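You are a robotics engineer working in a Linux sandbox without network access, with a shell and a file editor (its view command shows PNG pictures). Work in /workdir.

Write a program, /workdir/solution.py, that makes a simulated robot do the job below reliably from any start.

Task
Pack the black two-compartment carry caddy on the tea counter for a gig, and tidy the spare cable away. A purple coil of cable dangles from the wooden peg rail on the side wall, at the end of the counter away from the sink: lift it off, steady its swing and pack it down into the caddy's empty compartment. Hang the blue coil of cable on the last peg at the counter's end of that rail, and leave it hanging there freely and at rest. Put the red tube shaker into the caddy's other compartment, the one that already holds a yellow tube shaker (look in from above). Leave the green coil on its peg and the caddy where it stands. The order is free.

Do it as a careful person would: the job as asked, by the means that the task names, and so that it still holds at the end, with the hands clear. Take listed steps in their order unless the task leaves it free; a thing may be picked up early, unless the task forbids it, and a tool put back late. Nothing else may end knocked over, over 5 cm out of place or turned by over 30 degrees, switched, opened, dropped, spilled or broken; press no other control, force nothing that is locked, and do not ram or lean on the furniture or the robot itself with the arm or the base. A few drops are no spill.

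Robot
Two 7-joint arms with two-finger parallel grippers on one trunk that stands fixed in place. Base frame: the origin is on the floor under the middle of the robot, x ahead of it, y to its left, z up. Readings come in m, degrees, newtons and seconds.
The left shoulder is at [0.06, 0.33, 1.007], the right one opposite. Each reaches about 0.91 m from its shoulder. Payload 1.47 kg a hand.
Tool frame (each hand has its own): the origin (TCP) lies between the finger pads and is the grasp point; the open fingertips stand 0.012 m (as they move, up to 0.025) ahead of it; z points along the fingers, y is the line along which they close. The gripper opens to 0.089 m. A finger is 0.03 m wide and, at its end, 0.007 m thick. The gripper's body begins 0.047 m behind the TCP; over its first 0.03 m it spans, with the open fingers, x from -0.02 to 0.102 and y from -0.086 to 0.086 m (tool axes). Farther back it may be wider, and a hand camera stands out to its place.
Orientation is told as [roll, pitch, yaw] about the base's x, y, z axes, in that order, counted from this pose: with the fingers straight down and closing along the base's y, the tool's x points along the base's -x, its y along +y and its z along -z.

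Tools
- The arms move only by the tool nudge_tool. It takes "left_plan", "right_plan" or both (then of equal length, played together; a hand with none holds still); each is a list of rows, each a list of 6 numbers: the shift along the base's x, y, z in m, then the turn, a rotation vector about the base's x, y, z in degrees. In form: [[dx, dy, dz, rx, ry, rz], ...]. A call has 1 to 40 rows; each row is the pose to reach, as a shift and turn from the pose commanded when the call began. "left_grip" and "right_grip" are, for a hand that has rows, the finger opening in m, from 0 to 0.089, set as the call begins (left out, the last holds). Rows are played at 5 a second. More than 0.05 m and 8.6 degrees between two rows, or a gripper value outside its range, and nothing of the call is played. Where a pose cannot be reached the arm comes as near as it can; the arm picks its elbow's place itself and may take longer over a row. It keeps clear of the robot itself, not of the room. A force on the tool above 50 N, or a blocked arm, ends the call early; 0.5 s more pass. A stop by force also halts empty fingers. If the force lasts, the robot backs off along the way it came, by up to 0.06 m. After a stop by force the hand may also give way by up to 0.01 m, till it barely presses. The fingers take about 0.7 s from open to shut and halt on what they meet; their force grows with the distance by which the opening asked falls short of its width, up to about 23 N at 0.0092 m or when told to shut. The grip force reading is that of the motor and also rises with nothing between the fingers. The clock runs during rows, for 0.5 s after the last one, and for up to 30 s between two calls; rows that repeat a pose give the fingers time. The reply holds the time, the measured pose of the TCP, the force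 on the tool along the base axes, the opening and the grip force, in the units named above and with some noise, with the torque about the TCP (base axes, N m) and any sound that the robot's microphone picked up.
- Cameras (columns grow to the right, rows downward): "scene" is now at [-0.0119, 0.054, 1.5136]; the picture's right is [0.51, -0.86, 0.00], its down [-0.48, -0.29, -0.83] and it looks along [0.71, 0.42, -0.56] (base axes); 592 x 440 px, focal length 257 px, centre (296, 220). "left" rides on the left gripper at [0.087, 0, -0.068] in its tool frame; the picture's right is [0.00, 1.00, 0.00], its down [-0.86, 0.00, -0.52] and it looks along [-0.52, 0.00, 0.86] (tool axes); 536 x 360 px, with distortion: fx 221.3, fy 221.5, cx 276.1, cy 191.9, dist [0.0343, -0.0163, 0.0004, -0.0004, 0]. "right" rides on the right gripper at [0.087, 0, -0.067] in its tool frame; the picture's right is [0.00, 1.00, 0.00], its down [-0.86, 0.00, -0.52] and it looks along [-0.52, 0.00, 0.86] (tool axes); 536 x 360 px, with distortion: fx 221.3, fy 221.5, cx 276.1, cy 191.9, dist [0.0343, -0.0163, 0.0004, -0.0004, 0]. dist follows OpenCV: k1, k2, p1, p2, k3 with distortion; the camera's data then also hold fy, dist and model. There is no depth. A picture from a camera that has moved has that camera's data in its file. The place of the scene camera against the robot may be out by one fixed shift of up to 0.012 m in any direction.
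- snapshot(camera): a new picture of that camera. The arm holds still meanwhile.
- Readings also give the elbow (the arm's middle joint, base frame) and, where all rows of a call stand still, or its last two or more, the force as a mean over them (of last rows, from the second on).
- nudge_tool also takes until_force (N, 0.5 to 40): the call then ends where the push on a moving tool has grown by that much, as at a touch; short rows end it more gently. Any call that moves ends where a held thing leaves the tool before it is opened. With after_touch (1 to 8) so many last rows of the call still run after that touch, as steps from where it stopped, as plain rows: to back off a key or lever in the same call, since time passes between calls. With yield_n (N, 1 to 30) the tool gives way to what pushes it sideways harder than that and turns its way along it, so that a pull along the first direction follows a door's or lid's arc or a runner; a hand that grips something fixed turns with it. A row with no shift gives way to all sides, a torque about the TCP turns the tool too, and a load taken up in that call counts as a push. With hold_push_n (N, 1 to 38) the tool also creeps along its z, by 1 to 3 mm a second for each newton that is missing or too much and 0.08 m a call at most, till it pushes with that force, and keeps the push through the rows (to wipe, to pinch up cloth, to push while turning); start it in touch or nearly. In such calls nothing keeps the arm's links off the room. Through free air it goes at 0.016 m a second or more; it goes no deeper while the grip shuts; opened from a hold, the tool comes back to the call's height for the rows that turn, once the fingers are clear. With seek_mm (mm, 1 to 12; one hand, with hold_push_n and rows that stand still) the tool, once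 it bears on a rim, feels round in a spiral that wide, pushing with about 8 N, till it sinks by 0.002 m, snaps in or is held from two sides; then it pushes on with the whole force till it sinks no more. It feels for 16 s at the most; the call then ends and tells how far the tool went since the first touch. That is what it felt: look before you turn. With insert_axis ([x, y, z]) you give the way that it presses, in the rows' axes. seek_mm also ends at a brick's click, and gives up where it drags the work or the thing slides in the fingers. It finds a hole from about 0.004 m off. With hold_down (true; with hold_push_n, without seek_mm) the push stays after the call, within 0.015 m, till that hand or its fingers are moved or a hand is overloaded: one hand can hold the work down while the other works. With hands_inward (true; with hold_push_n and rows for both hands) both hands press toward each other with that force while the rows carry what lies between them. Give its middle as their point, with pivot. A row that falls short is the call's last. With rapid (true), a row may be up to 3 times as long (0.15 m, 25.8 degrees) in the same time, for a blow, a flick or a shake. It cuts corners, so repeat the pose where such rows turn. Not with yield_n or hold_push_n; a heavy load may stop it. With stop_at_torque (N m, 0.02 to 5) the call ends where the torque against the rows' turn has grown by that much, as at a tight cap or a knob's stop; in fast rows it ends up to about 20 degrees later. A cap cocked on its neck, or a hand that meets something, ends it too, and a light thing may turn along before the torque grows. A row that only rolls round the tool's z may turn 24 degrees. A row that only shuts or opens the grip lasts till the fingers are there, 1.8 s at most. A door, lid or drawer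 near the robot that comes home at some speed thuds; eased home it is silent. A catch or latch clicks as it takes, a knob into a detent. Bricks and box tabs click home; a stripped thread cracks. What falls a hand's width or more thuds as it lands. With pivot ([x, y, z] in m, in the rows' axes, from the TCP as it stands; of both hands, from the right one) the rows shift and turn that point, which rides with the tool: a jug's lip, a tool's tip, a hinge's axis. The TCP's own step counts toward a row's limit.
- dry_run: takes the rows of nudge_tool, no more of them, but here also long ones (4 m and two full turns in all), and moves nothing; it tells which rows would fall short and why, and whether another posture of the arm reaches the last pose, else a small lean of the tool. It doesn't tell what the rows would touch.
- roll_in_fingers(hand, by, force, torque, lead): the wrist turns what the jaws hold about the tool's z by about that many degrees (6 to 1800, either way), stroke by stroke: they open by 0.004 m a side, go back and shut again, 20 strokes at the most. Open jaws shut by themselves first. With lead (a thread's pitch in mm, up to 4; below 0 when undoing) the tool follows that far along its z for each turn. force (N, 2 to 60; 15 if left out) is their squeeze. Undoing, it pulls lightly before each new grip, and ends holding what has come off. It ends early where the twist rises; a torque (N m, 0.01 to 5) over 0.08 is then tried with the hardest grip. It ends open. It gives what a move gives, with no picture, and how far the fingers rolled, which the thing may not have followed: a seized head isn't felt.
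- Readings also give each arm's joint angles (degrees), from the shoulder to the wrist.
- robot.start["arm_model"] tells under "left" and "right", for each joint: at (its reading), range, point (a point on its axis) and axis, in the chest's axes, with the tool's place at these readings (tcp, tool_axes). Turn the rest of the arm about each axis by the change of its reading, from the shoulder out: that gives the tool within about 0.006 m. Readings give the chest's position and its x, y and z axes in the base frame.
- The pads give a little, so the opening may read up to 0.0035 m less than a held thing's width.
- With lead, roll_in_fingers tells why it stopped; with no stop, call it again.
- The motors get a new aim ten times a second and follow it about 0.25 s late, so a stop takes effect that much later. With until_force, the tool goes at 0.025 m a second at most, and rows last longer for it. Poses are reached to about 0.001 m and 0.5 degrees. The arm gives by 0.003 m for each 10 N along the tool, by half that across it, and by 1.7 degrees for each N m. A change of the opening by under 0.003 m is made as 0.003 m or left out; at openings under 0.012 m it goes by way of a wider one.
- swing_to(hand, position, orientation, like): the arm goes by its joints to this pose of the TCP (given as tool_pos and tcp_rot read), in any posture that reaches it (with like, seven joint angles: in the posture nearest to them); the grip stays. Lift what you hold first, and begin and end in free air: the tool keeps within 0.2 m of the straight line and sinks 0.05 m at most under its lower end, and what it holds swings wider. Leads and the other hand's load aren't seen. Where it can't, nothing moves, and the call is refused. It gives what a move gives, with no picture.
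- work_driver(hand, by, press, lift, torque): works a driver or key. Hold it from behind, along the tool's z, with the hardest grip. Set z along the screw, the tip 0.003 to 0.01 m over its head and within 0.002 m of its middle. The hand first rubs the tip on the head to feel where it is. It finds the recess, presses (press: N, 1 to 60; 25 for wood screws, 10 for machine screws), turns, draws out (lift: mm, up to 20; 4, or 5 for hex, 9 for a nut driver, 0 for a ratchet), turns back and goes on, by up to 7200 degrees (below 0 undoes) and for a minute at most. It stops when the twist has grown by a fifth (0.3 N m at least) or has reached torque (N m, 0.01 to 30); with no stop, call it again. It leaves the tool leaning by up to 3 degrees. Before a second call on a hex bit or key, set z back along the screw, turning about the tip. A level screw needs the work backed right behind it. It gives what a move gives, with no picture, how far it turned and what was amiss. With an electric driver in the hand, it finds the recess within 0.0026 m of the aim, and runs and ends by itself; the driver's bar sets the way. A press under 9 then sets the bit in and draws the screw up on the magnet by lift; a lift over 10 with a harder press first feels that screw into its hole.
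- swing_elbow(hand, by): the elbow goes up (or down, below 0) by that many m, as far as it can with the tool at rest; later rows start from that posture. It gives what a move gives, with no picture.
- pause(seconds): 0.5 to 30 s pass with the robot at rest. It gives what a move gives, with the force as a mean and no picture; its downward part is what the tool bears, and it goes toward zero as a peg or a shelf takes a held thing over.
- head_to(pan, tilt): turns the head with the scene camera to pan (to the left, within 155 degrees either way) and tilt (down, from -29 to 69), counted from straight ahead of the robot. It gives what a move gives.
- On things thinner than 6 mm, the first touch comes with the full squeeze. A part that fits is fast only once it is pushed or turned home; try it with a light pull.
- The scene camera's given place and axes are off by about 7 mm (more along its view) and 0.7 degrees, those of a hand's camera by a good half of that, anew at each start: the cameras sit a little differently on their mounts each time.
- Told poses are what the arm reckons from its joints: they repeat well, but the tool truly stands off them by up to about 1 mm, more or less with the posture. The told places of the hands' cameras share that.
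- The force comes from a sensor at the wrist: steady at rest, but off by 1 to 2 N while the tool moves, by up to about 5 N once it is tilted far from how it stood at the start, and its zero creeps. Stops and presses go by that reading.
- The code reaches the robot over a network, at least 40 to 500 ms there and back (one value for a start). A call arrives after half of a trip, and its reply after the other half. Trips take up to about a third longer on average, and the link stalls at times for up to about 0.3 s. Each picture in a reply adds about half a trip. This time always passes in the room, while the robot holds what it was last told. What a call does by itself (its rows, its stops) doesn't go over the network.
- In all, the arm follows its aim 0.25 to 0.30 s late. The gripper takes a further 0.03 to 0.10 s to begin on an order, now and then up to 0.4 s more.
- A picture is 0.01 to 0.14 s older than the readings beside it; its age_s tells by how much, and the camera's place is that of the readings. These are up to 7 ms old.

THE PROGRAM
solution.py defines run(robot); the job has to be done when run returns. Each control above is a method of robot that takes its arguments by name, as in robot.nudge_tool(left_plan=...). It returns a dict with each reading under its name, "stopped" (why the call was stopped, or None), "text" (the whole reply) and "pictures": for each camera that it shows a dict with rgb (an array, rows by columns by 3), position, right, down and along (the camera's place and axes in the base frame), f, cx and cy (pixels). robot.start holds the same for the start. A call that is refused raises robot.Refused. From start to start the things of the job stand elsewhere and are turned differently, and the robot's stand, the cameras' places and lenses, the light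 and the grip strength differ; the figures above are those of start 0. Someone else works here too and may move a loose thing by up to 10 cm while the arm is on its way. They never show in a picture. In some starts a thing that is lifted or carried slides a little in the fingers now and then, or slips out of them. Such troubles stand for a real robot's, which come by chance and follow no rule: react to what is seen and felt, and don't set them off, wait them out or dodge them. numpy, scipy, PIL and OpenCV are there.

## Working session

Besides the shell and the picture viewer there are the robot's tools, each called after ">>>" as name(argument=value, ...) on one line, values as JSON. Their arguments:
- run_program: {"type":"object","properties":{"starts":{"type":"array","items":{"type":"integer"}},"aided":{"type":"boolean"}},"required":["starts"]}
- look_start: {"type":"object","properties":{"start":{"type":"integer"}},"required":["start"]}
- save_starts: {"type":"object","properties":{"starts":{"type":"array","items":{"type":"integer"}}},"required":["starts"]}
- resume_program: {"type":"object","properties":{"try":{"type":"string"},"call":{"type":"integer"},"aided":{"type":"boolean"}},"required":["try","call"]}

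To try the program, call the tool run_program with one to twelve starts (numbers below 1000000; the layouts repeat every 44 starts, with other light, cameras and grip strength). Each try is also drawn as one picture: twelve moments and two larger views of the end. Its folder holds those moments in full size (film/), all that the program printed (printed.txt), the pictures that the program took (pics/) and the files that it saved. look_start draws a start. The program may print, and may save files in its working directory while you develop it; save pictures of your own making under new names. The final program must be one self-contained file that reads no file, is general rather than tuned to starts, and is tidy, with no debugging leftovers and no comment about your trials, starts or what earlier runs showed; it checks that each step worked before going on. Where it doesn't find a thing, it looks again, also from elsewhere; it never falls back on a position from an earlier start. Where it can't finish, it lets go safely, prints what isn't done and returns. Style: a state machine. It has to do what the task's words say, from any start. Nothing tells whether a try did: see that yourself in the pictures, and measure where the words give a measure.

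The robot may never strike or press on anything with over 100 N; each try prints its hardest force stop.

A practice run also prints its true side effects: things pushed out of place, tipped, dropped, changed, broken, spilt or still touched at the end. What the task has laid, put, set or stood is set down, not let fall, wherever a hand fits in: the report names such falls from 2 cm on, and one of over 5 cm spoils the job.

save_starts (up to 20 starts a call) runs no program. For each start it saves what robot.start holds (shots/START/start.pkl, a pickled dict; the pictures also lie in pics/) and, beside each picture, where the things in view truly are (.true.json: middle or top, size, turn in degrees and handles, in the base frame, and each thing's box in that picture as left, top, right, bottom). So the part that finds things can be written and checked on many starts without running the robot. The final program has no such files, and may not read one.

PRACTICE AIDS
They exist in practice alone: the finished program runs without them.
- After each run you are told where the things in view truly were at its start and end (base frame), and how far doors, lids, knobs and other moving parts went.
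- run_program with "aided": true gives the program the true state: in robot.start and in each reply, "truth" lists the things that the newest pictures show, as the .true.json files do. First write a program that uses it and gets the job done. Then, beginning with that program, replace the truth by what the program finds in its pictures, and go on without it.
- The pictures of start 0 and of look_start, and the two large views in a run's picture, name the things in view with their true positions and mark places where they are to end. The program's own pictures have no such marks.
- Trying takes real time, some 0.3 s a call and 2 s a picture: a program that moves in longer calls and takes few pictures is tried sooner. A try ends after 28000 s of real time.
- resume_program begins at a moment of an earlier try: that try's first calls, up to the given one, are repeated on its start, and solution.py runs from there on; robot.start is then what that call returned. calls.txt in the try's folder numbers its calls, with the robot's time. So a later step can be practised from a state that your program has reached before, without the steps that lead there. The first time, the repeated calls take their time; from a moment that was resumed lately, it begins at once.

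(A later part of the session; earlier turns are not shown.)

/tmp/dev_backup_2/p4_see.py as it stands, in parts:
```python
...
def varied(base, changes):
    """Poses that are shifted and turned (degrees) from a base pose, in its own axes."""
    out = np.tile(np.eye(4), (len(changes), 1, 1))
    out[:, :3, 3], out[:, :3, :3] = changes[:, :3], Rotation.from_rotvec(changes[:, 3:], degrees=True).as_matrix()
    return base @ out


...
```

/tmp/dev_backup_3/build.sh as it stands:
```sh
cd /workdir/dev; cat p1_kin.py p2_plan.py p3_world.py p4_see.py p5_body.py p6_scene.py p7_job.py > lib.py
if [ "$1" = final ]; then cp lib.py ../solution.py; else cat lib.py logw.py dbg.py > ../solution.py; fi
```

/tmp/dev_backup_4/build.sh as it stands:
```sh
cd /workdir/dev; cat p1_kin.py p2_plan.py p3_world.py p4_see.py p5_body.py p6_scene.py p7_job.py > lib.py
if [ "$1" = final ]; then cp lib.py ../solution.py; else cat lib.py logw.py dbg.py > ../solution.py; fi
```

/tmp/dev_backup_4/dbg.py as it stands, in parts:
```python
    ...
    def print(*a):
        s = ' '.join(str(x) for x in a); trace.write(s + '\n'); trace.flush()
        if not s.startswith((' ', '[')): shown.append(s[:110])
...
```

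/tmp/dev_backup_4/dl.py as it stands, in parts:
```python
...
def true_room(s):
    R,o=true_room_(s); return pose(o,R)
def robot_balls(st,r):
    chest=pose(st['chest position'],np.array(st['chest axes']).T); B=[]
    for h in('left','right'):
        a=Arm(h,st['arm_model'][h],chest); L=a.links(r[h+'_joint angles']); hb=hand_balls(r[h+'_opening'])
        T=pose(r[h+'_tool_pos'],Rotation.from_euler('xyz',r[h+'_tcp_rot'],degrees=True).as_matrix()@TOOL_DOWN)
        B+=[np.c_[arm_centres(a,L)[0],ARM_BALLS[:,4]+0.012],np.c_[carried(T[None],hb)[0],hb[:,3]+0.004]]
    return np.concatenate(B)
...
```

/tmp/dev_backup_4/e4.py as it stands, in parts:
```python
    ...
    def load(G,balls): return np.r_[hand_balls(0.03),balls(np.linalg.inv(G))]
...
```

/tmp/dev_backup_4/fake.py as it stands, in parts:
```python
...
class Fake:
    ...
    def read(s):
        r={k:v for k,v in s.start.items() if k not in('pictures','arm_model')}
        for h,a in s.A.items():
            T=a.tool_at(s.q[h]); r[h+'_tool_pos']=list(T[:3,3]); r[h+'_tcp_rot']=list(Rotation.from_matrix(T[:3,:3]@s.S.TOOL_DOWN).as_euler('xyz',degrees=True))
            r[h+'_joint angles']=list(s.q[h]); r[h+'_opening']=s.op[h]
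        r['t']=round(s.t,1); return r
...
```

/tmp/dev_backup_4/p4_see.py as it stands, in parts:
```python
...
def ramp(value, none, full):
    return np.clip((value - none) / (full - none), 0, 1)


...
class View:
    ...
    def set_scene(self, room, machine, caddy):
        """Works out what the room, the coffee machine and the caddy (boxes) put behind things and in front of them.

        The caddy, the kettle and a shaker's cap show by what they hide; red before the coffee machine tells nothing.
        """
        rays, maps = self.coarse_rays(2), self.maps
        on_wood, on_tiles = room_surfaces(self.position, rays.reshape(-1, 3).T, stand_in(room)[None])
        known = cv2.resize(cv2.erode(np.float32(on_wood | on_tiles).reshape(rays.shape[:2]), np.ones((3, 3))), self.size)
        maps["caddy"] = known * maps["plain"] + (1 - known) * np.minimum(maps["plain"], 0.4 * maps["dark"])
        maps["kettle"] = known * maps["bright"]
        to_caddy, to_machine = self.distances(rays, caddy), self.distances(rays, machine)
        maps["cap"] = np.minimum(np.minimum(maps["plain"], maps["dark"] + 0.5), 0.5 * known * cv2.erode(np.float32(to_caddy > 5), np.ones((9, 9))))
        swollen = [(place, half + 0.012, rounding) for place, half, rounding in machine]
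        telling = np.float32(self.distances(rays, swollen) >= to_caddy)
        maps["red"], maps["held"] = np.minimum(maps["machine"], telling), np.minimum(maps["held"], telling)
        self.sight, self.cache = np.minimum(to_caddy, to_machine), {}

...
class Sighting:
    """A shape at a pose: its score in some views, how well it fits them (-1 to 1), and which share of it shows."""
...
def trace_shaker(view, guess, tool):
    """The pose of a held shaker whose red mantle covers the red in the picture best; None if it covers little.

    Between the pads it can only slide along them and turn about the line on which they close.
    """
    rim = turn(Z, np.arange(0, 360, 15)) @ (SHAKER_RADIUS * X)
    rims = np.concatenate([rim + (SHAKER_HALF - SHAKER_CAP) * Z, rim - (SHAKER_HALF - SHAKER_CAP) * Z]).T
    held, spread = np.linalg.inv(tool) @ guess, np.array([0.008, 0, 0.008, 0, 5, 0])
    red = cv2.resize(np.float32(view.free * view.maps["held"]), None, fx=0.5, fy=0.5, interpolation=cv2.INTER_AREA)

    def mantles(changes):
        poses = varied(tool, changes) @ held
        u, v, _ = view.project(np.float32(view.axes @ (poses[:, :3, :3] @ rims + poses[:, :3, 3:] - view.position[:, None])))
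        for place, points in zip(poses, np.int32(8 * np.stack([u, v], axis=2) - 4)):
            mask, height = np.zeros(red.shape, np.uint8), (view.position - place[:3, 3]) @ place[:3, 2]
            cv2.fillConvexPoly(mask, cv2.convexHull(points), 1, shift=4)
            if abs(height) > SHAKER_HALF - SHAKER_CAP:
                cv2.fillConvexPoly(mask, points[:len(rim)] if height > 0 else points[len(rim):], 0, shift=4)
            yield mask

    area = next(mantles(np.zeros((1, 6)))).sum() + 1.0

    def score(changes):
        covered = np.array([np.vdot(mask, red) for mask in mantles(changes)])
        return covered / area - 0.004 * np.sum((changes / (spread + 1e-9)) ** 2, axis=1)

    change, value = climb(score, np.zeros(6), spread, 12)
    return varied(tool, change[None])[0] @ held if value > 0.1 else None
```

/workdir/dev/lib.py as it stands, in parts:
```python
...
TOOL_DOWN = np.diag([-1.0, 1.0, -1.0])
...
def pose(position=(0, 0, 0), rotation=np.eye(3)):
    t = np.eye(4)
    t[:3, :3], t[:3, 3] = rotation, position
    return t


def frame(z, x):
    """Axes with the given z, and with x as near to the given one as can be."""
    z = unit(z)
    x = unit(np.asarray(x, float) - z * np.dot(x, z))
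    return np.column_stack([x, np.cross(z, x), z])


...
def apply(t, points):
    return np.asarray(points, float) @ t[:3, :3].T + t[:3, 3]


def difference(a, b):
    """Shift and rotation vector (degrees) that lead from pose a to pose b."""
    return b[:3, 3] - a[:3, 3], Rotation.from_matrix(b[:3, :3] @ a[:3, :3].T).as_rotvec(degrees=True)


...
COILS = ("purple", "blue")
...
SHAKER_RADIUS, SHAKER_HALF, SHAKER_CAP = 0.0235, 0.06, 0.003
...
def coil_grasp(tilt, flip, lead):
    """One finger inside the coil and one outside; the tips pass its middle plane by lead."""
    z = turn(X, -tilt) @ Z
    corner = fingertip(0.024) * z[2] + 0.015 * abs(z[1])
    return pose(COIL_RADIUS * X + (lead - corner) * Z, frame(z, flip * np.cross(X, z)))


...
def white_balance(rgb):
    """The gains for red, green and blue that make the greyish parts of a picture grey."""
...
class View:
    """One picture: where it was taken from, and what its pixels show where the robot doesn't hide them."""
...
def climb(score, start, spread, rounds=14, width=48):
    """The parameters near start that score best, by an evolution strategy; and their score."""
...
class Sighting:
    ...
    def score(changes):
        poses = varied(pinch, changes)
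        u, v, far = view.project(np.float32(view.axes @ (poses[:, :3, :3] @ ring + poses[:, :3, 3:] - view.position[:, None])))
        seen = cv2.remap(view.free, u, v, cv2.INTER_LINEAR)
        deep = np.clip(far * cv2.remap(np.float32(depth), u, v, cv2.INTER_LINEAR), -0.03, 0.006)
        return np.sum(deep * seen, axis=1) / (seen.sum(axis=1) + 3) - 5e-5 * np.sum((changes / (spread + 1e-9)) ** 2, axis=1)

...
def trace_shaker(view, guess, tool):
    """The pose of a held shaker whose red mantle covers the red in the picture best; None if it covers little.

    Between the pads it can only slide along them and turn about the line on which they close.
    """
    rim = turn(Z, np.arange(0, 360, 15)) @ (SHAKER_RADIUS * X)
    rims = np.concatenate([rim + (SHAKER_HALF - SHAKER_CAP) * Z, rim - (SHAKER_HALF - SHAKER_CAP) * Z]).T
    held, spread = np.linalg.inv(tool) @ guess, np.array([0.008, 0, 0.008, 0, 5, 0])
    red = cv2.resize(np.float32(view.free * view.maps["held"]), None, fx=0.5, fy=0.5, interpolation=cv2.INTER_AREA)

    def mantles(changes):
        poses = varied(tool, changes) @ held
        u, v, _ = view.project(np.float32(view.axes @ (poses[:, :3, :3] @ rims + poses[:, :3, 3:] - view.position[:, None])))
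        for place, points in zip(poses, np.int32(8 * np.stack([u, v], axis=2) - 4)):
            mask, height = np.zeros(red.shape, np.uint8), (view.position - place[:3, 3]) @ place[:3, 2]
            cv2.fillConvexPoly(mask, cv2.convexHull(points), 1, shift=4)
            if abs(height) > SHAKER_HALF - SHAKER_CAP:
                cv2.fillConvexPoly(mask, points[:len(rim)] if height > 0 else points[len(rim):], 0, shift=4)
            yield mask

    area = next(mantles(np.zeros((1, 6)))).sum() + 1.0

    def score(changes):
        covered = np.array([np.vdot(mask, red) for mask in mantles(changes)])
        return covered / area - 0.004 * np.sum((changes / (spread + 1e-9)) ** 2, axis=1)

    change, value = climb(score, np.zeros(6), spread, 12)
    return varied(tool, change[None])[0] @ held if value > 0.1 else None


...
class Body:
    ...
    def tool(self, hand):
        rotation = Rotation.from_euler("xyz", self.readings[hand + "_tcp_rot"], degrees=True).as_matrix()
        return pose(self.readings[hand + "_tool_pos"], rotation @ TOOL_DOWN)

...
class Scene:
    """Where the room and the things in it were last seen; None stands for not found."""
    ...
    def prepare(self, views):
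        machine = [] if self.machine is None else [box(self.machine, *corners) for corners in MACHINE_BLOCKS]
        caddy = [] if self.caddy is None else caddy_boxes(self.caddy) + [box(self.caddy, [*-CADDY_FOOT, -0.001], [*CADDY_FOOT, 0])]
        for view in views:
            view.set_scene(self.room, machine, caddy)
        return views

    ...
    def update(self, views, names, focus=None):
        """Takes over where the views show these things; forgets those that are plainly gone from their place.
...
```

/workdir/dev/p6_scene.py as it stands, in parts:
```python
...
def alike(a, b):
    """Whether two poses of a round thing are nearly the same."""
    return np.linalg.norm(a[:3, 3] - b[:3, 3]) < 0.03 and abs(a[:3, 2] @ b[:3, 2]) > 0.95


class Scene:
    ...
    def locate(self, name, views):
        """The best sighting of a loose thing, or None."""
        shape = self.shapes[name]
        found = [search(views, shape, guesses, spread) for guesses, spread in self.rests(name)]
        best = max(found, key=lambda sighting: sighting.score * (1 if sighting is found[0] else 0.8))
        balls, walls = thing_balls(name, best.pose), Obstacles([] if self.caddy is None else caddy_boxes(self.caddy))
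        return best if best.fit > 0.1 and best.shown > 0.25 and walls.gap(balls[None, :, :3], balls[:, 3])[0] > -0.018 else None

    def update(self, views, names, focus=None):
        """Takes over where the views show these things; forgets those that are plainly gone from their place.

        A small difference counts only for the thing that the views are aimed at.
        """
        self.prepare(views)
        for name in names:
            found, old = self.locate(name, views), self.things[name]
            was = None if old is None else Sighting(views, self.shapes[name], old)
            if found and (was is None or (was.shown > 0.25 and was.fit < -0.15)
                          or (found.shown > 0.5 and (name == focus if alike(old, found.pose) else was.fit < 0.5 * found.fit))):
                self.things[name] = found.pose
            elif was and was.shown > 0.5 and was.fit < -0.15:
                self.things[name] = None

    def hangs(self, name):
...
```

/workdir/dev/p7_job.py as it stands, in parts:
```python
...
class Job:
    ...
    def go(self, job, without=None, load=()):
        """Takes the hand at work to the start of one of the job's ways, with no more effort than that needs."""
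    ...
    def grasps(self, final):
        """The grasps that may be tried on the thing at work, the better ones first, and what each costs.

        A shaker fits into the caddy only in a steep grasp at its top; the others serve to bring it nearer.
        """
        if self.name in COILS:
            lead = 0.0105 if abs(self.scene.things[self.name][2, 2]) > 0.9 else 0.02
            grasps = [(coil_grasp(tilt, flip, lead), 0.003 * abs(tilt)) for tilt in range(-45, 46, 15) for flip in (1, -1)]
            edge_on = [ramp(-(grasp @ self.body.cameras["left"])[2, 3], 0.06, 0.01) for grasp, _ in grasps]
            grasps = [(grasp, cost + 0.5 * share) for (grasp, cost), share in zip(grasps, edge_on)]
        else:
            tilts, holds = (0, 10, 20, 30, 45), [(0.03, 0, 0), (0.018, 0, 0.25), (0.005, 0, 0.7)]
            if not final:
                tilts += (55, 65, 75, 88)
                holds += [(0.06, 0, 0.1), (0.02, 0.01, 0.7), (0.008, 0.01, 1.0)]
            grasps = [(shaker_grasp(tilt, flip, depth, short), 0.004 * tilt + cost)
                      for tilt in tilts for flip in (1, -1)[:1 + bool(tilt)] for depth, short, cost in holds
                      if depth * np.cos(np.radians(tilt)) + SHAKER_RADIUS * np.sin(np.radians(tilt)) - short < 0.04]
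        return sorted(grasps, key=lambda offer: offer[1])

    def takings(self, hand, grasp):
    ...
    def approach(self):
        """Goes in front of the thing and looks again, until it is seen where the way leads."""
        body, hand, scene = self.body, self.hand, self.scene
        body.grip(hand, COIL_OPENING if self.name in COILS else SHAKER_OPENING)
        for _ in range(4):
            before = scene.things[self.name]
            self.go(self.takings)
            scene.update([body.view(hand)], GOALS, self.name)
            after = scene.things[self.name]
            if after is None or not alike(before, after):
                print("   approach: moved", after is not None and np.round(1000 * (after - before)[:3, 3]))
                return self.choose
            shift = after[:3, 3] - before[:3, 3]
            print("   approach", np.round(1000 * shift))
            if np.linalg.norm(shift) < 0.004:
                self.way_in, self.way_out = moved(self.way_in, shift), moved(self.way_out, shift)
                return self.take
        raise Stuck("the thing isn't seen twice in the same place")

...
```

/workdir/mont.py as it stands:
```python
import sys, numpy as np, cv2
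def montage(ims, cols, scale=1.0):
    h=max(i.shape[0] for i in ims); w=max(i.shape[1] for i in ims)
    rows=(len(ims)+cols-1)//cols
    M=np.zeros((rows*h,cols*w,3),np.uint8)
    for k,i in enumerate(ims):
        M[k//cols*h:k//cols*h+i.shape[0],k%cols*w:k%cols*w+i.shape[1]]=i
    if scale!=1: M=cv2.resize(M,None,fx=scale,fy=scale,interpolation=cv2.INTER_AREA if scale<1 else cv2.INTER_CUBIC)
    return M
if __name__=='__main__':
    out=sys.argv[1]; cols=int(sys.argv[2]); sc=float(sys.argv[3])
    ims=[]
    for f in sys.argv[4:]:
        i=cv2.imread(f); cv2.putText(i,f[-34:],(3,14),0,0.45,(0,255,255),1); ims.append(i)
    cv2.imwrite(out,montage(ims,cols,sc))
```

View /tmp/m.png

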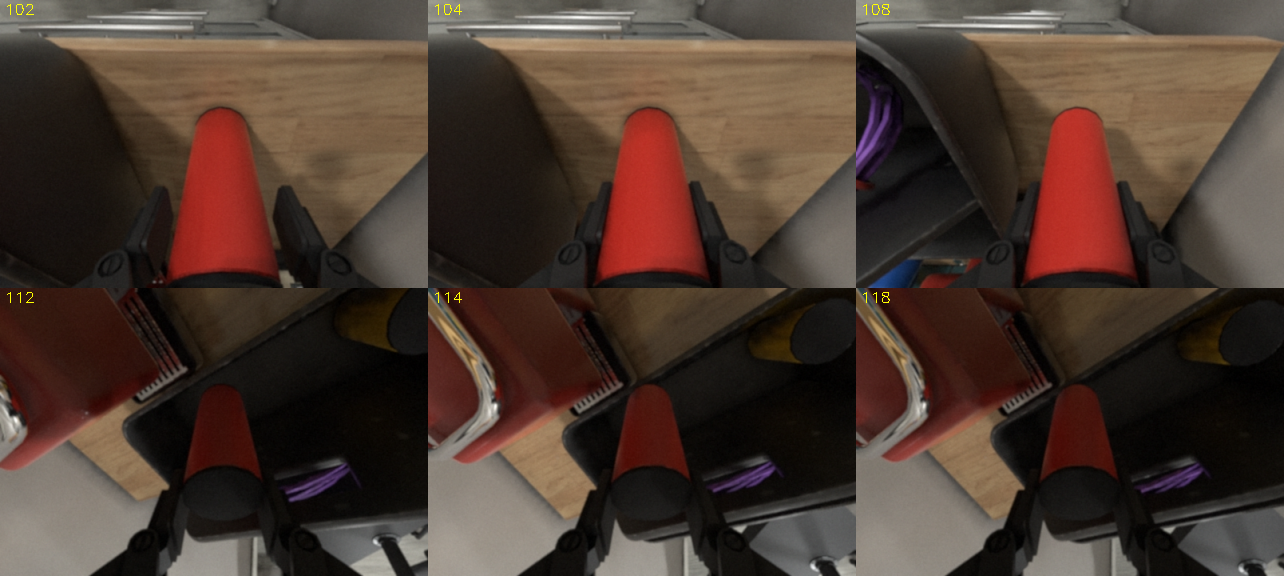

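```bash
cd /workdir/dev; cat > g3.py <<'E'
from dl import *
import glob
# in-hand shaker pictures with truth
D=[]
for f in sorted(glob.glob('../runs/019*')+glob.glob('../runs/020*')+glob.glob('../runs/017*')):
    try: st,log,states=pickle.load(open(f+'/log.pkl','rb'))
    except Exception: continue
    last=st; ref=None
    for i,(n,k,r) in enumerate(log):
        if 'left_tool_pos' in r: last=r
        S=[x for x in states if x[1]<=i][-1]
        if n=='snapshot' and S[2]=='red' and k['camera']==S[3] and S[0] in('take','steady','carry') and 0.04<last[S[3]+'_opening']<0.052:
            h=S[3]; T=pose(last[h+'_tool_pos'],Rotation.from_euler('xyz',last[h+'_tcp_rot'],degrees=True).as_matrix()@TOOL_DOWN)
            ts=[t for t in r['truth'] if t['name']=='tube shaker']
            if not ts: continue
            t=min(ts,key=lambda t:np.linalg.norm(t['centre']-T[:3,3]))
            if S[0]=='take': ref=len(D); G=[x for x in states if x[1]>i][0][4]
            D.append(dict(f=f[8:],call=i+1,state=S[0],cam=h,pic=r['pictures'][h],gains=white_balance(st['pictures'][h]['rgb']),balls=robot_balls(st,last),scene=S[5],T=T,true=apply(np.linalg.inv(T),t['centre']),tilt=t['tilt'],G=G,ref=ref))
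pickle.dump(D,open('/tmp/held.pkl','wb')); print(len(D))
E
python g3.py; cat > g4.py <<'E'
from dl import *
D=pickle.load(open('/tmp/held.pkl','rb'))
def view(d):
    sc=Scene.__new__(Scene); sc.__dict__.update(d['scene']); return sc.prepare([View(d['cam'],d['pic'],d['gains'],d['balls'])])[0]
E=[]
for i,d in enumerate(D):
    v=view(d)
    if d['state']=='take':
        f=trace_shaker(v,d['T']@np.linalg.inv(d['G']),d['T']); d['looks']=np.linalg.inv(d['G']) if f is None else np.linalg.inv(d['T'])@f; continue
    r=D[d['ref']]; f=trace_shaker(v,d['T']@r['looks'],d['T']); slide=1000*(d['true']-r['true'])
    if f is None: print(d['f'],d['call'],'none',slide.round()); continue
    f=np.linalg.inv(d['T'])@f; s,sp=difference(r['looks'],f); e=1000*s-slide; E.append(np.linalg.norm(e))
    if np.linalg.norm(slide)>6 or np.linalg.norm(e)>6: print(d['f'],d['call'],'slide',slide.round(),'est',(1000*s).round(),sp.round())
print(len(E),np.percentile(E,[50,90,97,100]))
E
time python g4.py
```

```text
214
017_start100 120 none [-0.  0. -0.]
017_start100 126 none [ 1.  0. -1.]
017_start23 107 none [-10.   0.  12.]
017_start23 111 none [-17.   1.  13.]
017_start24 131 none [-14.  -1.  15.]
017_start24 135 none [-14.  -1.  14.]
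017_start25 106 none [-0. -0.  0.]
017_start25 110 slide [ 0.  0. -0.] est [-5. -0.  6.] [0. 0. 0.]
017_start30 116 slide [-1. -1.  0.] est [ 2. -0.  5.] [0. 5. 0.]
017_start30 120 slide [-0. -0. -0.] est [8. 0. 0.] [ 0.  6. -0.]
017_start93 262 none [-0.  0. -0.]
019_start14 114 slide [-0.  0.  1.] est [ 5.  0. -3.] [ 0.  0. -0.]
019_start25 88 none [-0. -1.  0.]
019_start34 81 slide [21. -0. 33.] est [22. -0. 22.] [-0. -0. -0.]
019_start35 83 slide [ 1. -0. -0.] est [17. -0.  5.] [ 0. 14. -0.]
019_start35 88 slide [-1. -1.  0.] est [23.  0. -3.] [-0. 11.  0.]
019_start38 143 none [-0.  0. -0.]
019_start38 147 none [ 1.  0. -0.]
019_start38 150 none [1. 0. 1.]
019_start38 154 none [ 1. -0.  0.]
019_start38 182 none [ 0.  0. -0.]
019_start38 186 none [-0.  0. -1.]
019_start38 189 none [-0.  1. -0.]
019_start38 193 none [1. 1. 0.]
019_start38 220 none [-0. -0.  0.]
019_start38 224 none [-0.  0. -1.]
019_start38 227 none [-0.  0. -0.]
019_start38 231 none [0. 1. 0.]
019_start55 74 slide [ 1. -0. -0.] est [-1.  0.  6.] [-0.  3.  0.]
019_start93 105 none [-1.  1.  0.]
020_start1 112 slide [ 4.  0. 40.] est [11.  0. 21.] [ 0. -8.  0.]
020_start1 114 slide [ 4. -0. 40.] est [11. -0. 22.] [-0. -8. -0.]
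020_start1 118 slide [ 5. -0. 40.] est [11.  0. 22.] [ 0. -8.  0.]
020_start1 121 slide [ 4. -0. 39.] est [10.  0. 21.] [-0. -8.  0.]
020_start1 125 slide [ 4. -0. 39.] est [11.  0. 21.] [ 0. -8.  0.]
020_start1 129 slide [ 5.  1. 39.] est [ 8.  0. 25.] [ 0. -8. -0.]
020_start1 205 slide [ 0. -1.  2.] est [-1.  0. -6.] [ 0.  0. -0.]
020_start26 108 slide [-0. -1.  2.] est [-6.  0.  9.] [ 0. -3.  0.]
020_start39 137 slide [ 2. -1.  1.] est [-1. -0.  7.] [ 0. -2.  0.]
020_start40 90 slide [16.  1. 15.] est [14. -0. 12.] [-0.  4.  0.]
020_start40 95 slide [18.  1. 15.] est [17.  0.  7.] [-0.  3. -0.]
020_start40 172 none [ 0. -1. -0.]
121 [ 1.728  7.968 18.749 24.044]
real	0m41.124s
user	0m41.356s
sys	0m1.342s
```

```bash
cd /workdir/dev; cat > g5.py <<'E'
from dl import *
D=pickle.load(open('/tmp/held.pkl','rb'))
def view(d):
    sc=Scene.__new__(Scene); sc.__dict__.update(d['scene']); return sc.prepare([View(d['cam'],d['pic'],d['gains'],d['balls'])])[0]
want=[('019_start35',83),('017_start23',107),('017_start24',131),('020_start26',108),('019_start38',143),('020_start40',95)]
rows=[]
for f,c in want:
    d=[d for d in D if d['f']==f and d['call']==c][0]; row=[]
    for e in (D[d['ref']],d):
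        v=view(e); row.append(cv2.resize(np.ascontiguousarray(e['pic']['rgb'][...,::-1]),(357,240),interpolation=cv2.INTER_AREA))
        row.append(cv2.cvtColor(cv2.resize(np.uint8(127+127*v.free*v.maps['held']),(357,240)),cv2.COLOR_GRAY2BGR))
    rows.append(np.hstack(row))
cv2.imwrite('/tmp/m.png',np.vstack(rows))
E
python g5.py
```

```text
(no output)
```

View /tmp/m.png

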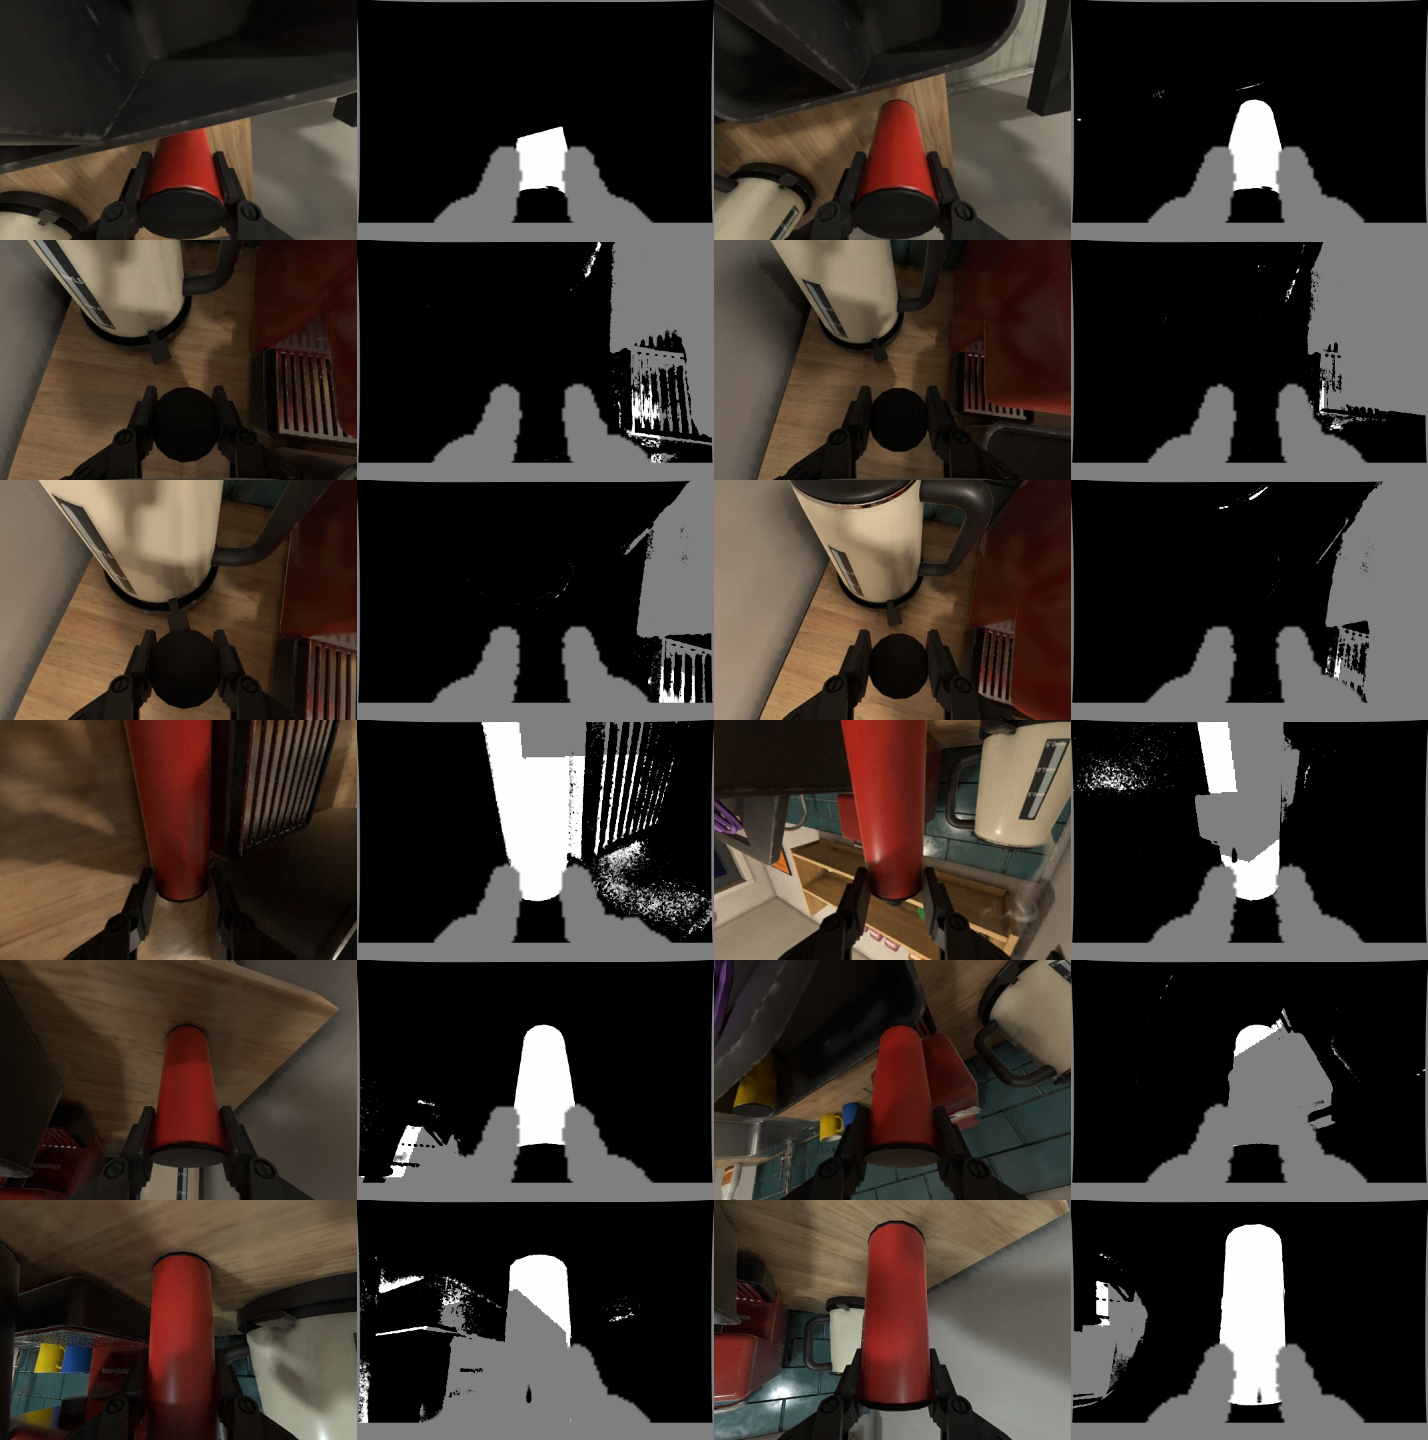

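```bash
cd /workdir/dev; python - <<'E'
def sub(f,a,b,n=1):
    s=open(f).read(); assert s.count(a)==n,(f,a,s.count(a)); open(f,'w').write(s.replace(a,b))
f='p4_see.py'
sub(f,'''    held, spread = np.linalg.inv(tool) @ guess, np.array([0.008, 0, 0.008, 0, 5, 0])
    red = cv2.resize(np.float32(view.free * view.maps["held"]), None, fx=0.5, fy=0.5, interpolation=cv2.INTER_AREA)

    def mantles(changes):
        poses = varied(tool, changes) @ held
''','''    pads = pose(tool[:3, 3], frame(guess[:3, 2], np.cross(tool[:3, 1], guess[:3, 2])))
    held, spread = np.linalg.inv(pads) @ guess, np.array([0.005, 0, 0.016, 0, 4, 0])
    hidden = view.sight < np.linalg.norm(guess[:3, 3] - view.position) + SHAKER_HALF
    red = np.float32(view.free * np.maximum(view.maps["held"], hidden - 1.0))
    red = cv2.resize(red, None, fx=0.5, fy=0.5, interpolation=cv2.INTER_AREA)

    def mantles(changes):
        poses = varied(pads, changes) @ held
''')
sub(f,'''    return varied(tool, change[None])[0] @ held if value > 0.1 else None''','''    return varied(pads, change[None])[0] @ held if value > 0.03 else None''')
E
sh build.sh; python g4.py
```

```text
017_start100 120 none [-0.  0. -0.]
017_start100 126 none [ 1.  0. -1.]
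017_start23 107 none [-10.   0.  12.]
017_start23 111 none [-17.   1.  13.]
017_start24 131 none [-14.  -1.  15.]
017_start24 135 none [-14.  -1.  14.]
017_start25 106 none [-0. -0.  0.]
017_start25 110 slide [ 0.  0. -0.] est [-6.  0.  7.] [ 0.  1. -0.]
017_start27 140 slide [-0. -0.  0.] est [-2.  0.  6.] [-0.  3.  0.]
017_start30 120 slide [-0. -0. -0.] est [ 7.  0. -0.] [-0.  5. -0.]
017_start93 262 none [-0.  0. -0.]
019_start100 91 slide [-0. -0. -0.] est [-9.  0.  7.] [ 0.  1. -0.]
019_start25 88 none [-0. -1.  0.]
019_start34 81 slide [21. -0. 33.] est [20.  0. 28.] [-0.  3.  0.]
019_start35 88 slide [-1. -1.  0.] est [ 6.  0. -3.] [-0.  2.  0.]
019_start38 143 slide [-0.  0. -0.] est [-0. -0.  8.] [-0. -1.  0.]
019_start38 147 slide [ 1.  0. -0.] est [ 0. -0. 13.] [ 0. -1.  0.]
019_start38 150 slide [1. 0. 1.] est [-0.  0.  9.] [-0. -0. -0.]
019_start38 154 slide [ 1. -0.  0.] est [-0.  0. 12.] [-0. -1.  0.]
019_start38 182 slide [ 0.  0. -0.] est [ 0.  0. 13.] [-0. -1. -0.]
019_start38 186 slide [-0.  0. -1.] est [-0.  0. 13.] [-0. -1. -0.]
019_start38 189 slide [-0.  1. -0.] est [-0. -0. 10.] [ 0. -1.  0.]
019_start38 193 slide [1. 1. 0.] est [-0.  0. 12.] [ 0. -2.  0.]
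019_start38 220 slide [-0. -0.  0.] est [-0.  0.  9.] [-0. -1. -0.]
019_start38 224 slide [-0.  0. -1.] est [-0. -0. 12.] [ 0. -1.  0.]
019_start38 227 slide [-0.  0. -0.] est [-0. -0. 11.] [-0. -1. -0.]
019_start38 231 slide [0. 1. 0.] est [-0.  0. 12.] [ 0. -1.  0.]
019_start38 258 slide [1. 0. 0.] est [ 0.  0. 12.] [-0. -0.  0.]
019_start55 74 slide [ 1. -0. -0.] est [-1. -0.  6.] [-0.  3.  0.]
019_start55 78 slide [0. 0. 0.] est [ 8.  0. -3.] [-0.  3.  0.]
020_start1 112 slide [ 4.  0. 40.] est [ 6. -0. 33.] [ 0. -5.  0.]
020_start1 114 slide [ 4. -0. 40.] est [ 6.  0. 33.] [ 0. -5. -0.]
020_start1 118 slide [ 5. -0. 40.] est [ 6.  0. 33.] [-0. -5.  0.]
020_start1 121 slide [ 4. -0. 39.] est [ 5.  0. 33.] [ 0. -5.  0.]
020_start1 125 slide [ 4. -0. 39.] est [ 6.  0. 34.] [ 0. -5.  0.]
020_start1 129 slide [ 5.  1. 39.] est [ 4.  0. 34.] [ 0. -6. -0.]
020_start1 205 slide [ 0. -1.  2.] est [-1. -0. -7.] [-0.  1. -0.]
020_start26 108 slide [-0. -1.  2.] est [-7. -0.  9.] [ 0. -4.  0.]
020_start34 75 slide [-0. -0. -0.] est [-1.  0.  6.] [-0. -1. -0.]
020_start40 90 slide [16.  1. 15.] est [16. -0. 16.] [-0.  2. -0.]
020_start40 95 slide [18.  1. 15.] est [16.  0.  8.] [ 0.  3. -0.]
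020_start40 121 slide [-0.  0. -0.] est [-6.  0.  4.] [ 0. -2. -0.]
020_start40 152 slide [-0. -1.  3.] est [-7. -0.  5.] [-0.  1.  0.]
020_start40 172 none [ 0. -1. -0.]
134 [ 1.828  8.92  12.365 13.225]
```

```bash
cd /workdir/dev; for k in 0.3 0.6; do sed "s/np.minimum(maps\[\"held\"\], telling)/np.minimum(maps[\"held\"], telling + $k)/" lib.py > /tmp/libk.py; mkdir -p /tmp/k$k; cp /tmp/libk.py /tmp/k$k/lib.py; cp dl.py viz.py g4.py /tmp/k$k/; (cd /tmp/k$k; PYTHONPATH=/workdir python g4.py | grep -v none > out.txt) & done; wait; cat /tmp/k0.3/out.txt; cat /tmp/k0.6/out.txt
```

```text
Traceback (most recent call last):
  File "/tmp/k0.3/g4.py", line 1, in <module>
    from dl import *
  File "/tmp/k0.3/dl.py", line 1, in <module>
    from lib import *
  File "/tmp/k0.3/lib.py", line 3, in <module>
    import cv2
ModuleNotFoundError: No module named 'cv2'
Traceback (most recent call last):
  File "/tmp/k0.6/g4.py", line 1, in <module>
    from dl import *
  File "/tmp/k0.6/dl.py", line 1, in <module>
    from lib import *
  File "/tmp/k0.6/lib.py", line 3, in <module>
    import cv2
ModuleNotFoundError: No module named 'cv2'
```

```bash
cd /workdir/dev; for k in 0.3 0.6; do cp ../mont.py /tmp/k$k/; (cd /tmp/k$k; python g4.py | grep -v none > out.txt) & done; wait; cat /tmp/k0.3/out.txt; cat /tmp/k0.6/out.txt
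```

```text
017_start25 110 slide [ 0.  0. -0.] est [-6.  0.  7.] [ 0.  1. -0.]
017_start27 140 slide [-0. -0.  0.] est [-2.  0.  6.] [-0.  3.  0.]
017_start30 120 slide [-0. -0. -0.] est [ 7.  0. -0.] [-0.  5. -0.]
017_start93 262 slide [-0.  0. -0.] est [ 2.  0. 10.] [-0. -4.  0.]
017_start93 268 slide [ 2.  1. -1.] est [ 2. -0.  9.] [-0. -3. -0.]
019_start100 91 slide [-0. -0. -0.] est [-9.  0.  7.] [ 0.  1. -0.]
019_start34 81 slide [21. -0. 33.] est [ 9.  0. -7.] [-0.  7. -0.]
019_start35 88 slide [-1. -1.  0.] est [ 6.  0. -4.] [-0.  2.  0.]
019_start55 74 slide [ 1. -0. -0.] est [-1. -0.  6.] [-0.  3.  0.]
019_start55 78 slide [0. 0. 0.] est [ 8.  0. -3.] [-0.  3.  0.]
020_start1 112 slide [ 4.  0. 40.] est [ 6.  0. 33.] [ 0. -5.  0.]
020_start1 114 slide [ 4. -0. 40.] est [ 6.  0. 34.] [-0. -5.  0.]
020_start1 118 slide [ 5. -0. 40.] est [ 6.  0. 33.] [-0. -5.  0.]
020_start1 121 slide [ 4. -0. 39.] est [ 6.  0. 33.] [ 0. -5. -0.]
020_start1 125 slide [ 4. -0. 39.] est [ 6. -0. 34.] [-0. -5. -0.]
020_start1 129 slide [ 5.  1. 39.] est [ 4.  0. 34.] [-0. -6. -0.]
020_start1 205 slide [ 0. -1.  2.] est [-1. -0. -7.] [-0.  1. -0.]
020_start26 108 slide [-0. -1.  2.] est [-6. -0.  8.] [ 0. -4.  0.]
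020_start40 90 slide [16.  1. 15.] est [15.  0.  9.] [-0.  3. -0.]
020_start40 95 slide [18.  1. 15.] est [17.  0.  9.] [ 0.  3. -0.]
020_start40 121 slide [-0.  0. -0.] est [-6.  0.  4.] [ 0. -2. -0.]
020_start40 152 slide [-0. -1.  3.] est [-7. -0.  5.] [-0.  1.  0.]
135 [ 1.783  6.66   9.397 42.415]
017_start25 110 slide [ 0.  0. -0.] est [-6.  0.  7.] [ 0.  1. -0.]
017_start27 140 slide [-0. -0.  0.] est [-2.  0.  6.] [-0.  3.  0.]
017_start30 120 slide [-0. -0. -0.] est [ 7.  0. -0.] [-0.  5. -0.]
017_start93 262 slide [-0.  0. -0.] est [ 2.  0. 10.] [-0. -4. -0.]
017_start93 268 slide [ 2.  1. -1.] est [2. 0. 9.] [-0. -4. -0.]
019_start100 91 slide [-0. -0. -0.] est [-9.  0.  7.] [ 0.  1. -0.]
019_start34 81 slide [21. -0. 33.] est [10. -0. -3.] [-0.  5. -0.]
019_start35 88 slide [-1. -1.  0.] est [ 7.  0. -4.] [-0.  2.  0.]
019_start55 74 slide [ 1. -0. -0.] est [-1. -0.  6.] [-0.  3.  0.]
019_start55 78 slide [0. 0. 0.] est [ 8.  0. -3.] [-0.  3.  0.]
020_start1 112 slide [ 4.  0. 40.] est [ 6.  0. 33.] [-0. -5.  0.]
020_start1 114 slide [ 4. -0. 40.] est [ 6. -0. 34.] [ 0. -5. -0.]
020_start1 118 slide [ 5. -0. 40.] est [ 6.  0. 33.] [ 0. -5.  0.]
020_start1 121 slide [ 4. -0. 39.] est [ 6.  0. 33.] [ 0. -5.  0.]
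020_start1 125 slide [ 4. -0. 39.] est [ 6. -0. 34.] [ 0. -5.  0.]
020_start1 129 slide [ 5.  1. 39.] est [ 4. -0. 35.] [ 0. -6. -0.]
020_start1 205 slide [ 0. -1.  2.] est [-1. -0. -7.] [-0.  1. -0.]
020_start40 90 slide [16.  1. 15.] est [15. -0. 12.] [-0.  1.  0.]
020_start40 95 slide [18.  1. 15.] est [17.  0. 12.] [-0.  2. -0.]
020_start40 121 slide [-0.  0. -0.] est [-6.  0.  4.] [ 0. -2. -0.]
020_start40 152 slide [-0. -1.  3.] est [-7. -0.  5.] [-0.  1.  0.]
135 [ 1.607  6.454  9.397 37.729]
```

```bash
cd /workdir/dev; python - <<'E'
def sub(f,a,b,n=1):
    s=open(f).read(); assert s.count(a)==n,(f,a,s.count(a)); open(f,'w').write(s.replace(a,b))
f='p4_see.py'
sub(f,'''    change, value = climb(score, np.zeros(6), spread, 12)
''','''    slides = np.outer(np.arange(-0.04, 0.041, 0.005), [0, 0, 1, 0, 0, 0])
    change, value = climb(score, slides[np.argmax(score(slides))], spread * [1, 1, 0.5, 1, 1, 1], 12)
''')
E
sh build.sh; for k in 0.1 0.2; do mkdir -p /tmp/k$k; sed "s/np.minimum(maps\[\"held\"\], telling)/np.minimum(maps[\"held\"], telling + $k)/" lib.py > /tmp/k$k/lib.py; cp dl.py viz.py g4.py ../mont.py /tmp/k$k/; (cd /tmp/k$k; python g4.py | grep -v none | grep -v 'start1 1' > out.txt) & done; wait; cat /tmp/k0.1/out.txt; cat /tmp/k0.2/out.txt
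```

```text
017_start25 110 slide [ 0.  0. -0.] est [-5. -0.  6.] [ 0.  0. -0.]
017_start30 120 slide [-0. -0. -0.] est [7. 0. 0.] [0. 5. 0.]
019_start100 85 slide [-0.  0. -0.] est [-18.  -0.  11.] [ 0.  0. -0.]
019_start34 81 slide [21. -0. 33.] est [21. -0. 32.] [-0.  1.  0.]
019_start35 88 slide [-1. -1.  0.] est [ 7.  0. -4.] [-0.  2. -0.]
019_start55 74 slide [ 1. -0. -0.] est [-2.  0.  6.] [-0.  3.  0.]
019_start55 78 slide [0. 0. 0.] est [ 7. -0. -3.] [0. 3. 0.]
020_start1 205 slide [ 0. -1.  2.] est [-1. -0. -7.] [-0.  1. -0.]
020_start26 108 slide [-0. -1.  2.] est [-7. -0.  8.] [ 0. -3.  0.]
020_start40 90 slide [16.  1. 15.] est [15. -0. 15.] [-0.  2. -0.]
020_start40 95 slide [18.  1. 15.] est [17. -0.  8.] [ 0.  3. -0.]
020_start40 152 slide [-0. -1.  3.] est [-7. -0.  5.] [-0.  1.  0.]
135 [ 1.85   5.779  8.316 21.01 ]
017_start25 110 slide [ 0.  0. -0.] est [-5. -0.  6.] [ 0.  0. -0.]
017_start30 120 slide [-0. -0. -0.] est [7. 0. 0.] [0. 5. 0.]
017_start93 262 slide [-0.  0. -0.] est [ 1. -0.  9.] [ 0. -3.  0.]
017_start93 268 slide [ 2.  1. -1.] est [2. 0. 8.] [-0. -2. -0.]
019_start100 85 slide [-0.  0. -0.] est [-18.  -0.  11.] [ 0.  0. -0.]
019_start34 81 slide [21. -0. 33.] est [21. -0. 32.] [-0.  1. -0.]
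019_start35 88 slide [-1. -1.  0.] est [ 7.  0. -4.] [-0.  2.  0.]
019_start55 74 slide [ 1. -0. -0.] est [-2.  0.  6.] [-0.  3.  0.]
019_start55 78 slide [0. 0. 0.] est [ 7. -0. -3.] [0. 3. 0.]
020_start1 205 slide [ 0. -1.  2.] est [-1. -0. -7.] [-0.  1. -0.]
020_start26 108 slide [-0. -1.  2.] est [-7. -0.  8.] [ 0. -3.  0.]
020_start40 90 slide [16.  1. 15.] est [15. -0. 11.] [-0.  3. -0.]
020_start40 95 slide [18.  1. 15.] est [17.  0.  8.] [ 0.  3. -0.]
020_start40 152 slide [-0. -1.  3.] est [-7. -0.  5.] [-0.  1.  0.]
135 [ 1.71   6.461  8.552 21.01 ]
```

```bash
cd /workdir/dev; python - <<'E'
def sub(f,a,b,n=1):
    s=open(f).read(); assert s.count(a)==n,(f,a,s.count(a)); open(f,'w').write(s.replace(a,b))
f='p4_see.py'
sub(f,'np.minimum(maps["held"], telling)','np.minimum(maps["held"], telling + 0.1)')
sub(f,'''    area = next(mantles(np.zeros((1, 6)))).sum() + 1.0
''','''    area = next(mantles(np.zeros((1, 6)))).sum()
    if area < 0.012 * red.size:
        return None
''')
sub(f,'''picture best; None if it covers little.''','''picture best; None if little of it shows.''')
f='p7_job.py'
sub(f,'''        if self.name in COILS:
            lead = 0.0105 if abs(self.scene.things[self.name][2, 2]) > 0.9 else 0.02
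            grasps = [(coil_grasp(tilt, flip, lead), 0.003 * abs(tilt)) for tilt in range(-45, 46, 15) for flip in (1, -1)]
            edge_on = [ramp(-(grasp @ self.body.cameras["left"])[2, 3], 0.06, 0.01) for grasp, _ in grasps]
            grasps = [(grasp, cost + 0.5 * share) for (grasp, cost), share in zip(grasps, edge_on)]
''','''        if self.name in COILS:
            lead = 0.0105 if abs(self.scene.things[self.name][2, 2]) > 0.9 else 0.02
            grasps = [(coil_grasp(tilt, flip, lead), 0.003 * abs(tilt)) for tilt in range(-45, 46, 15) for flip in (1, -1)]
''')
sub(f,'''        return sorted(grasps, key=lambda offer: offer[1])
''','''        return sorted(((grasp, cost + self.blindness(grasp)) for grasp, cost in grasps), key=lambda offer: offer[1])

    def blindness(self, grasp):
        """What it costs if the hand's camera sees the held coil edge on, or the held shaker end on."""
        x, y, z = (grasp @ self.body.cameras["left"])[:3, 3]
        return 0.5 * ramp(-z, 0.06, 0.01) if self.name in COILS else 0.3 * ramp(np.hypot(x, y), 0.06, 0.03)
''')
sub(f,'''        for _ in range(4):
            before = scene.things[self.name]
            self.go(self.takings)''','''        for tolerance in (0.004, 0.006, 0.01, 0.013):
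            before = scene.things[self.name]
            self.go(self.takings)''')
sub(f,'''            if np.linalg.norm(shift) < 0.004:
''','''            if np.linalg.norm(shift) < tolerance:
''')
f='p6_scene.py'
sub(f,'''        A small difference counts only for the thing that the views are aimed at.
        """
        self.prepare(views)
        for name in names:
            found, old = self.locate(name, views), self.things[name]
            was = None if old is None else Sighting(views, self.shapes[name], old)
            if found and (was is None or (was.shown > 0.25 and was.fit < -0.15)
                          or (found.shown > 0.5 and (name == focus if alike(old, found.pose) else was.fit < 0.5 * found.fit))):
                self.things[name] = found.pose
            elif was and was.shown > 0.5 and was.fit < -0.15:
                self.things[name] = None
''','''        A thing that the views aren't aimed at stays where it was, unless they show that it has left that place.
        """
        self.prepare(views)
        for name in names:
            old = self.things[name]
            was = None if old is None else Sighting(views, self.shapes[name], old)
            missed = was is None or (was.shown > 0.25 and was.fit < -0.15)
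            if missed or name == focus:
                found = self.locate(name, views)
                if found and (missed or (found.shown > 0.5 and (alike(old, found.pose) or was.fit < 0.5 * found.fit))):
                    self.things[name] = found.pose
                elif missed and was and was.shown > 0.5:
                    self.things[name] = None
''')
E
sh build.sh; python g4.py | grep -v 'start1 1'
```

```text
017_start100 120 none [-0.  0. -0.]
017_start100 126 none [ 1.  0. -1.]
017_start23 107 none [-10.   0.  12.]
017_start23 111 none [-17.   1.  13.]
017_start24 131 none [-14.  -1.  15.]
017_start24 135 none [-14.  -1.  14.]
017_start25 106 none [-0. -0.  0.]
017_start25 110 none [ 0.  0. -0.]
017_start30 120 slide [-0. -0. -0.] est [7. 0. 0.] [0. 5. 0.]
019_start100 85 none [-0.  0. -0.]
019_start100 91 none [-0. -0. -0.]
019_start25 88 none [-0. -1.  0.]
019_start25 91 none [ 0. -1.  0.]
019_start34 81 slide [21. -0. 33.] est [21. -0. 32.] [-0.  1.  0.]
019_start35 88 slide [-1. -1.  0.] est [ 7.  0. -4.] [-0.  2. -0.]
019_start55 74 slide [ 1. -0. -0.] est [-2.  0.  6.] [-0.  3.  0.]
019_start55 78 slide [0. 0. 0.] est [ 7. -0. -3.] [0. 3. 0.]
020_start1 205 slide [ 0. -1.  2.] est [-1. -0. -7.] [-0.  1. -0.]
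020_start26 108 slide [-0. -1.  2.] est [-7. -0.  8.] [ 0. -3.  0.]
020_start40 90 slide [16.  1. 15.] est [15. -0. 15.] [-0.  2.  0.]
020_start40 95 slide [18.  1. 15.] est [17. -0.  8.] [ 0.  3. -0.]
020_start40 121 none [-0.  0. -0.]
020_start40 152 slide [-0. -1.  3.] est [-7. -0.  4.] [-0.  1.  0.]
020_start40 172 none [ 0. -1. -0.]
020_start40 178 none [-0. -0.  0.]
129 [1.699 5.413 7.312 9.165]
```

```bash
cd /workdir/dev; cat > g6.py <<'E'
from dl import *
import glob
# things that moved by themselves: true position changes while the tool is far away
for f in sorted(glob.glob('../runs/01[3-9]*')+glob.glob('../runs/02*')):
    try: st,log,states=pickle.load(open(f+'/log.pkl','rb'))
    except Exception: continue
    s=int(f.split('start')[1])%44; R=np.linalg.inv(true_room(s)); first={}
    for i,r in enumerate([st]+[l[2] for l in log]):
        S=[x for x in states if x[1]<=max(i-1,0)][-1]; taken={x[2] for x in states if x[1]<i and x[0]=='take'}
        for t in r.get('truth',[]):
            p=apply(R,t['centre']); n=t['name']
            key='caddy' if n=='carry caddy' else 'blue' if n=='coiled cable' and abs(p[2]-0.921)<0.003 else 'red' if n=='tube shaker' and abs(p[2]-0.97)<0.001 else 'yellow' if n=='tube shaker' and abs(p[2]-.974)<0.001 and 'red' not in taken else None
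            if key is None or key in taken: continue
            if key in first and np.linalg.norm(first[key]-p)>0.012: print(f[8:],i,S[0],S[2],key,first[key],p); first[key]=p
            first.setdefault(key,p)
E
python g6.py
```

```text
Traceback (most recent call last):
  File "/workdir/dev/g6.py", line 11, in <module>
    p=apply(R,t['centre']); n=t['name']
              ~^^^^^^^^^^
KeyError: 'centre'
```

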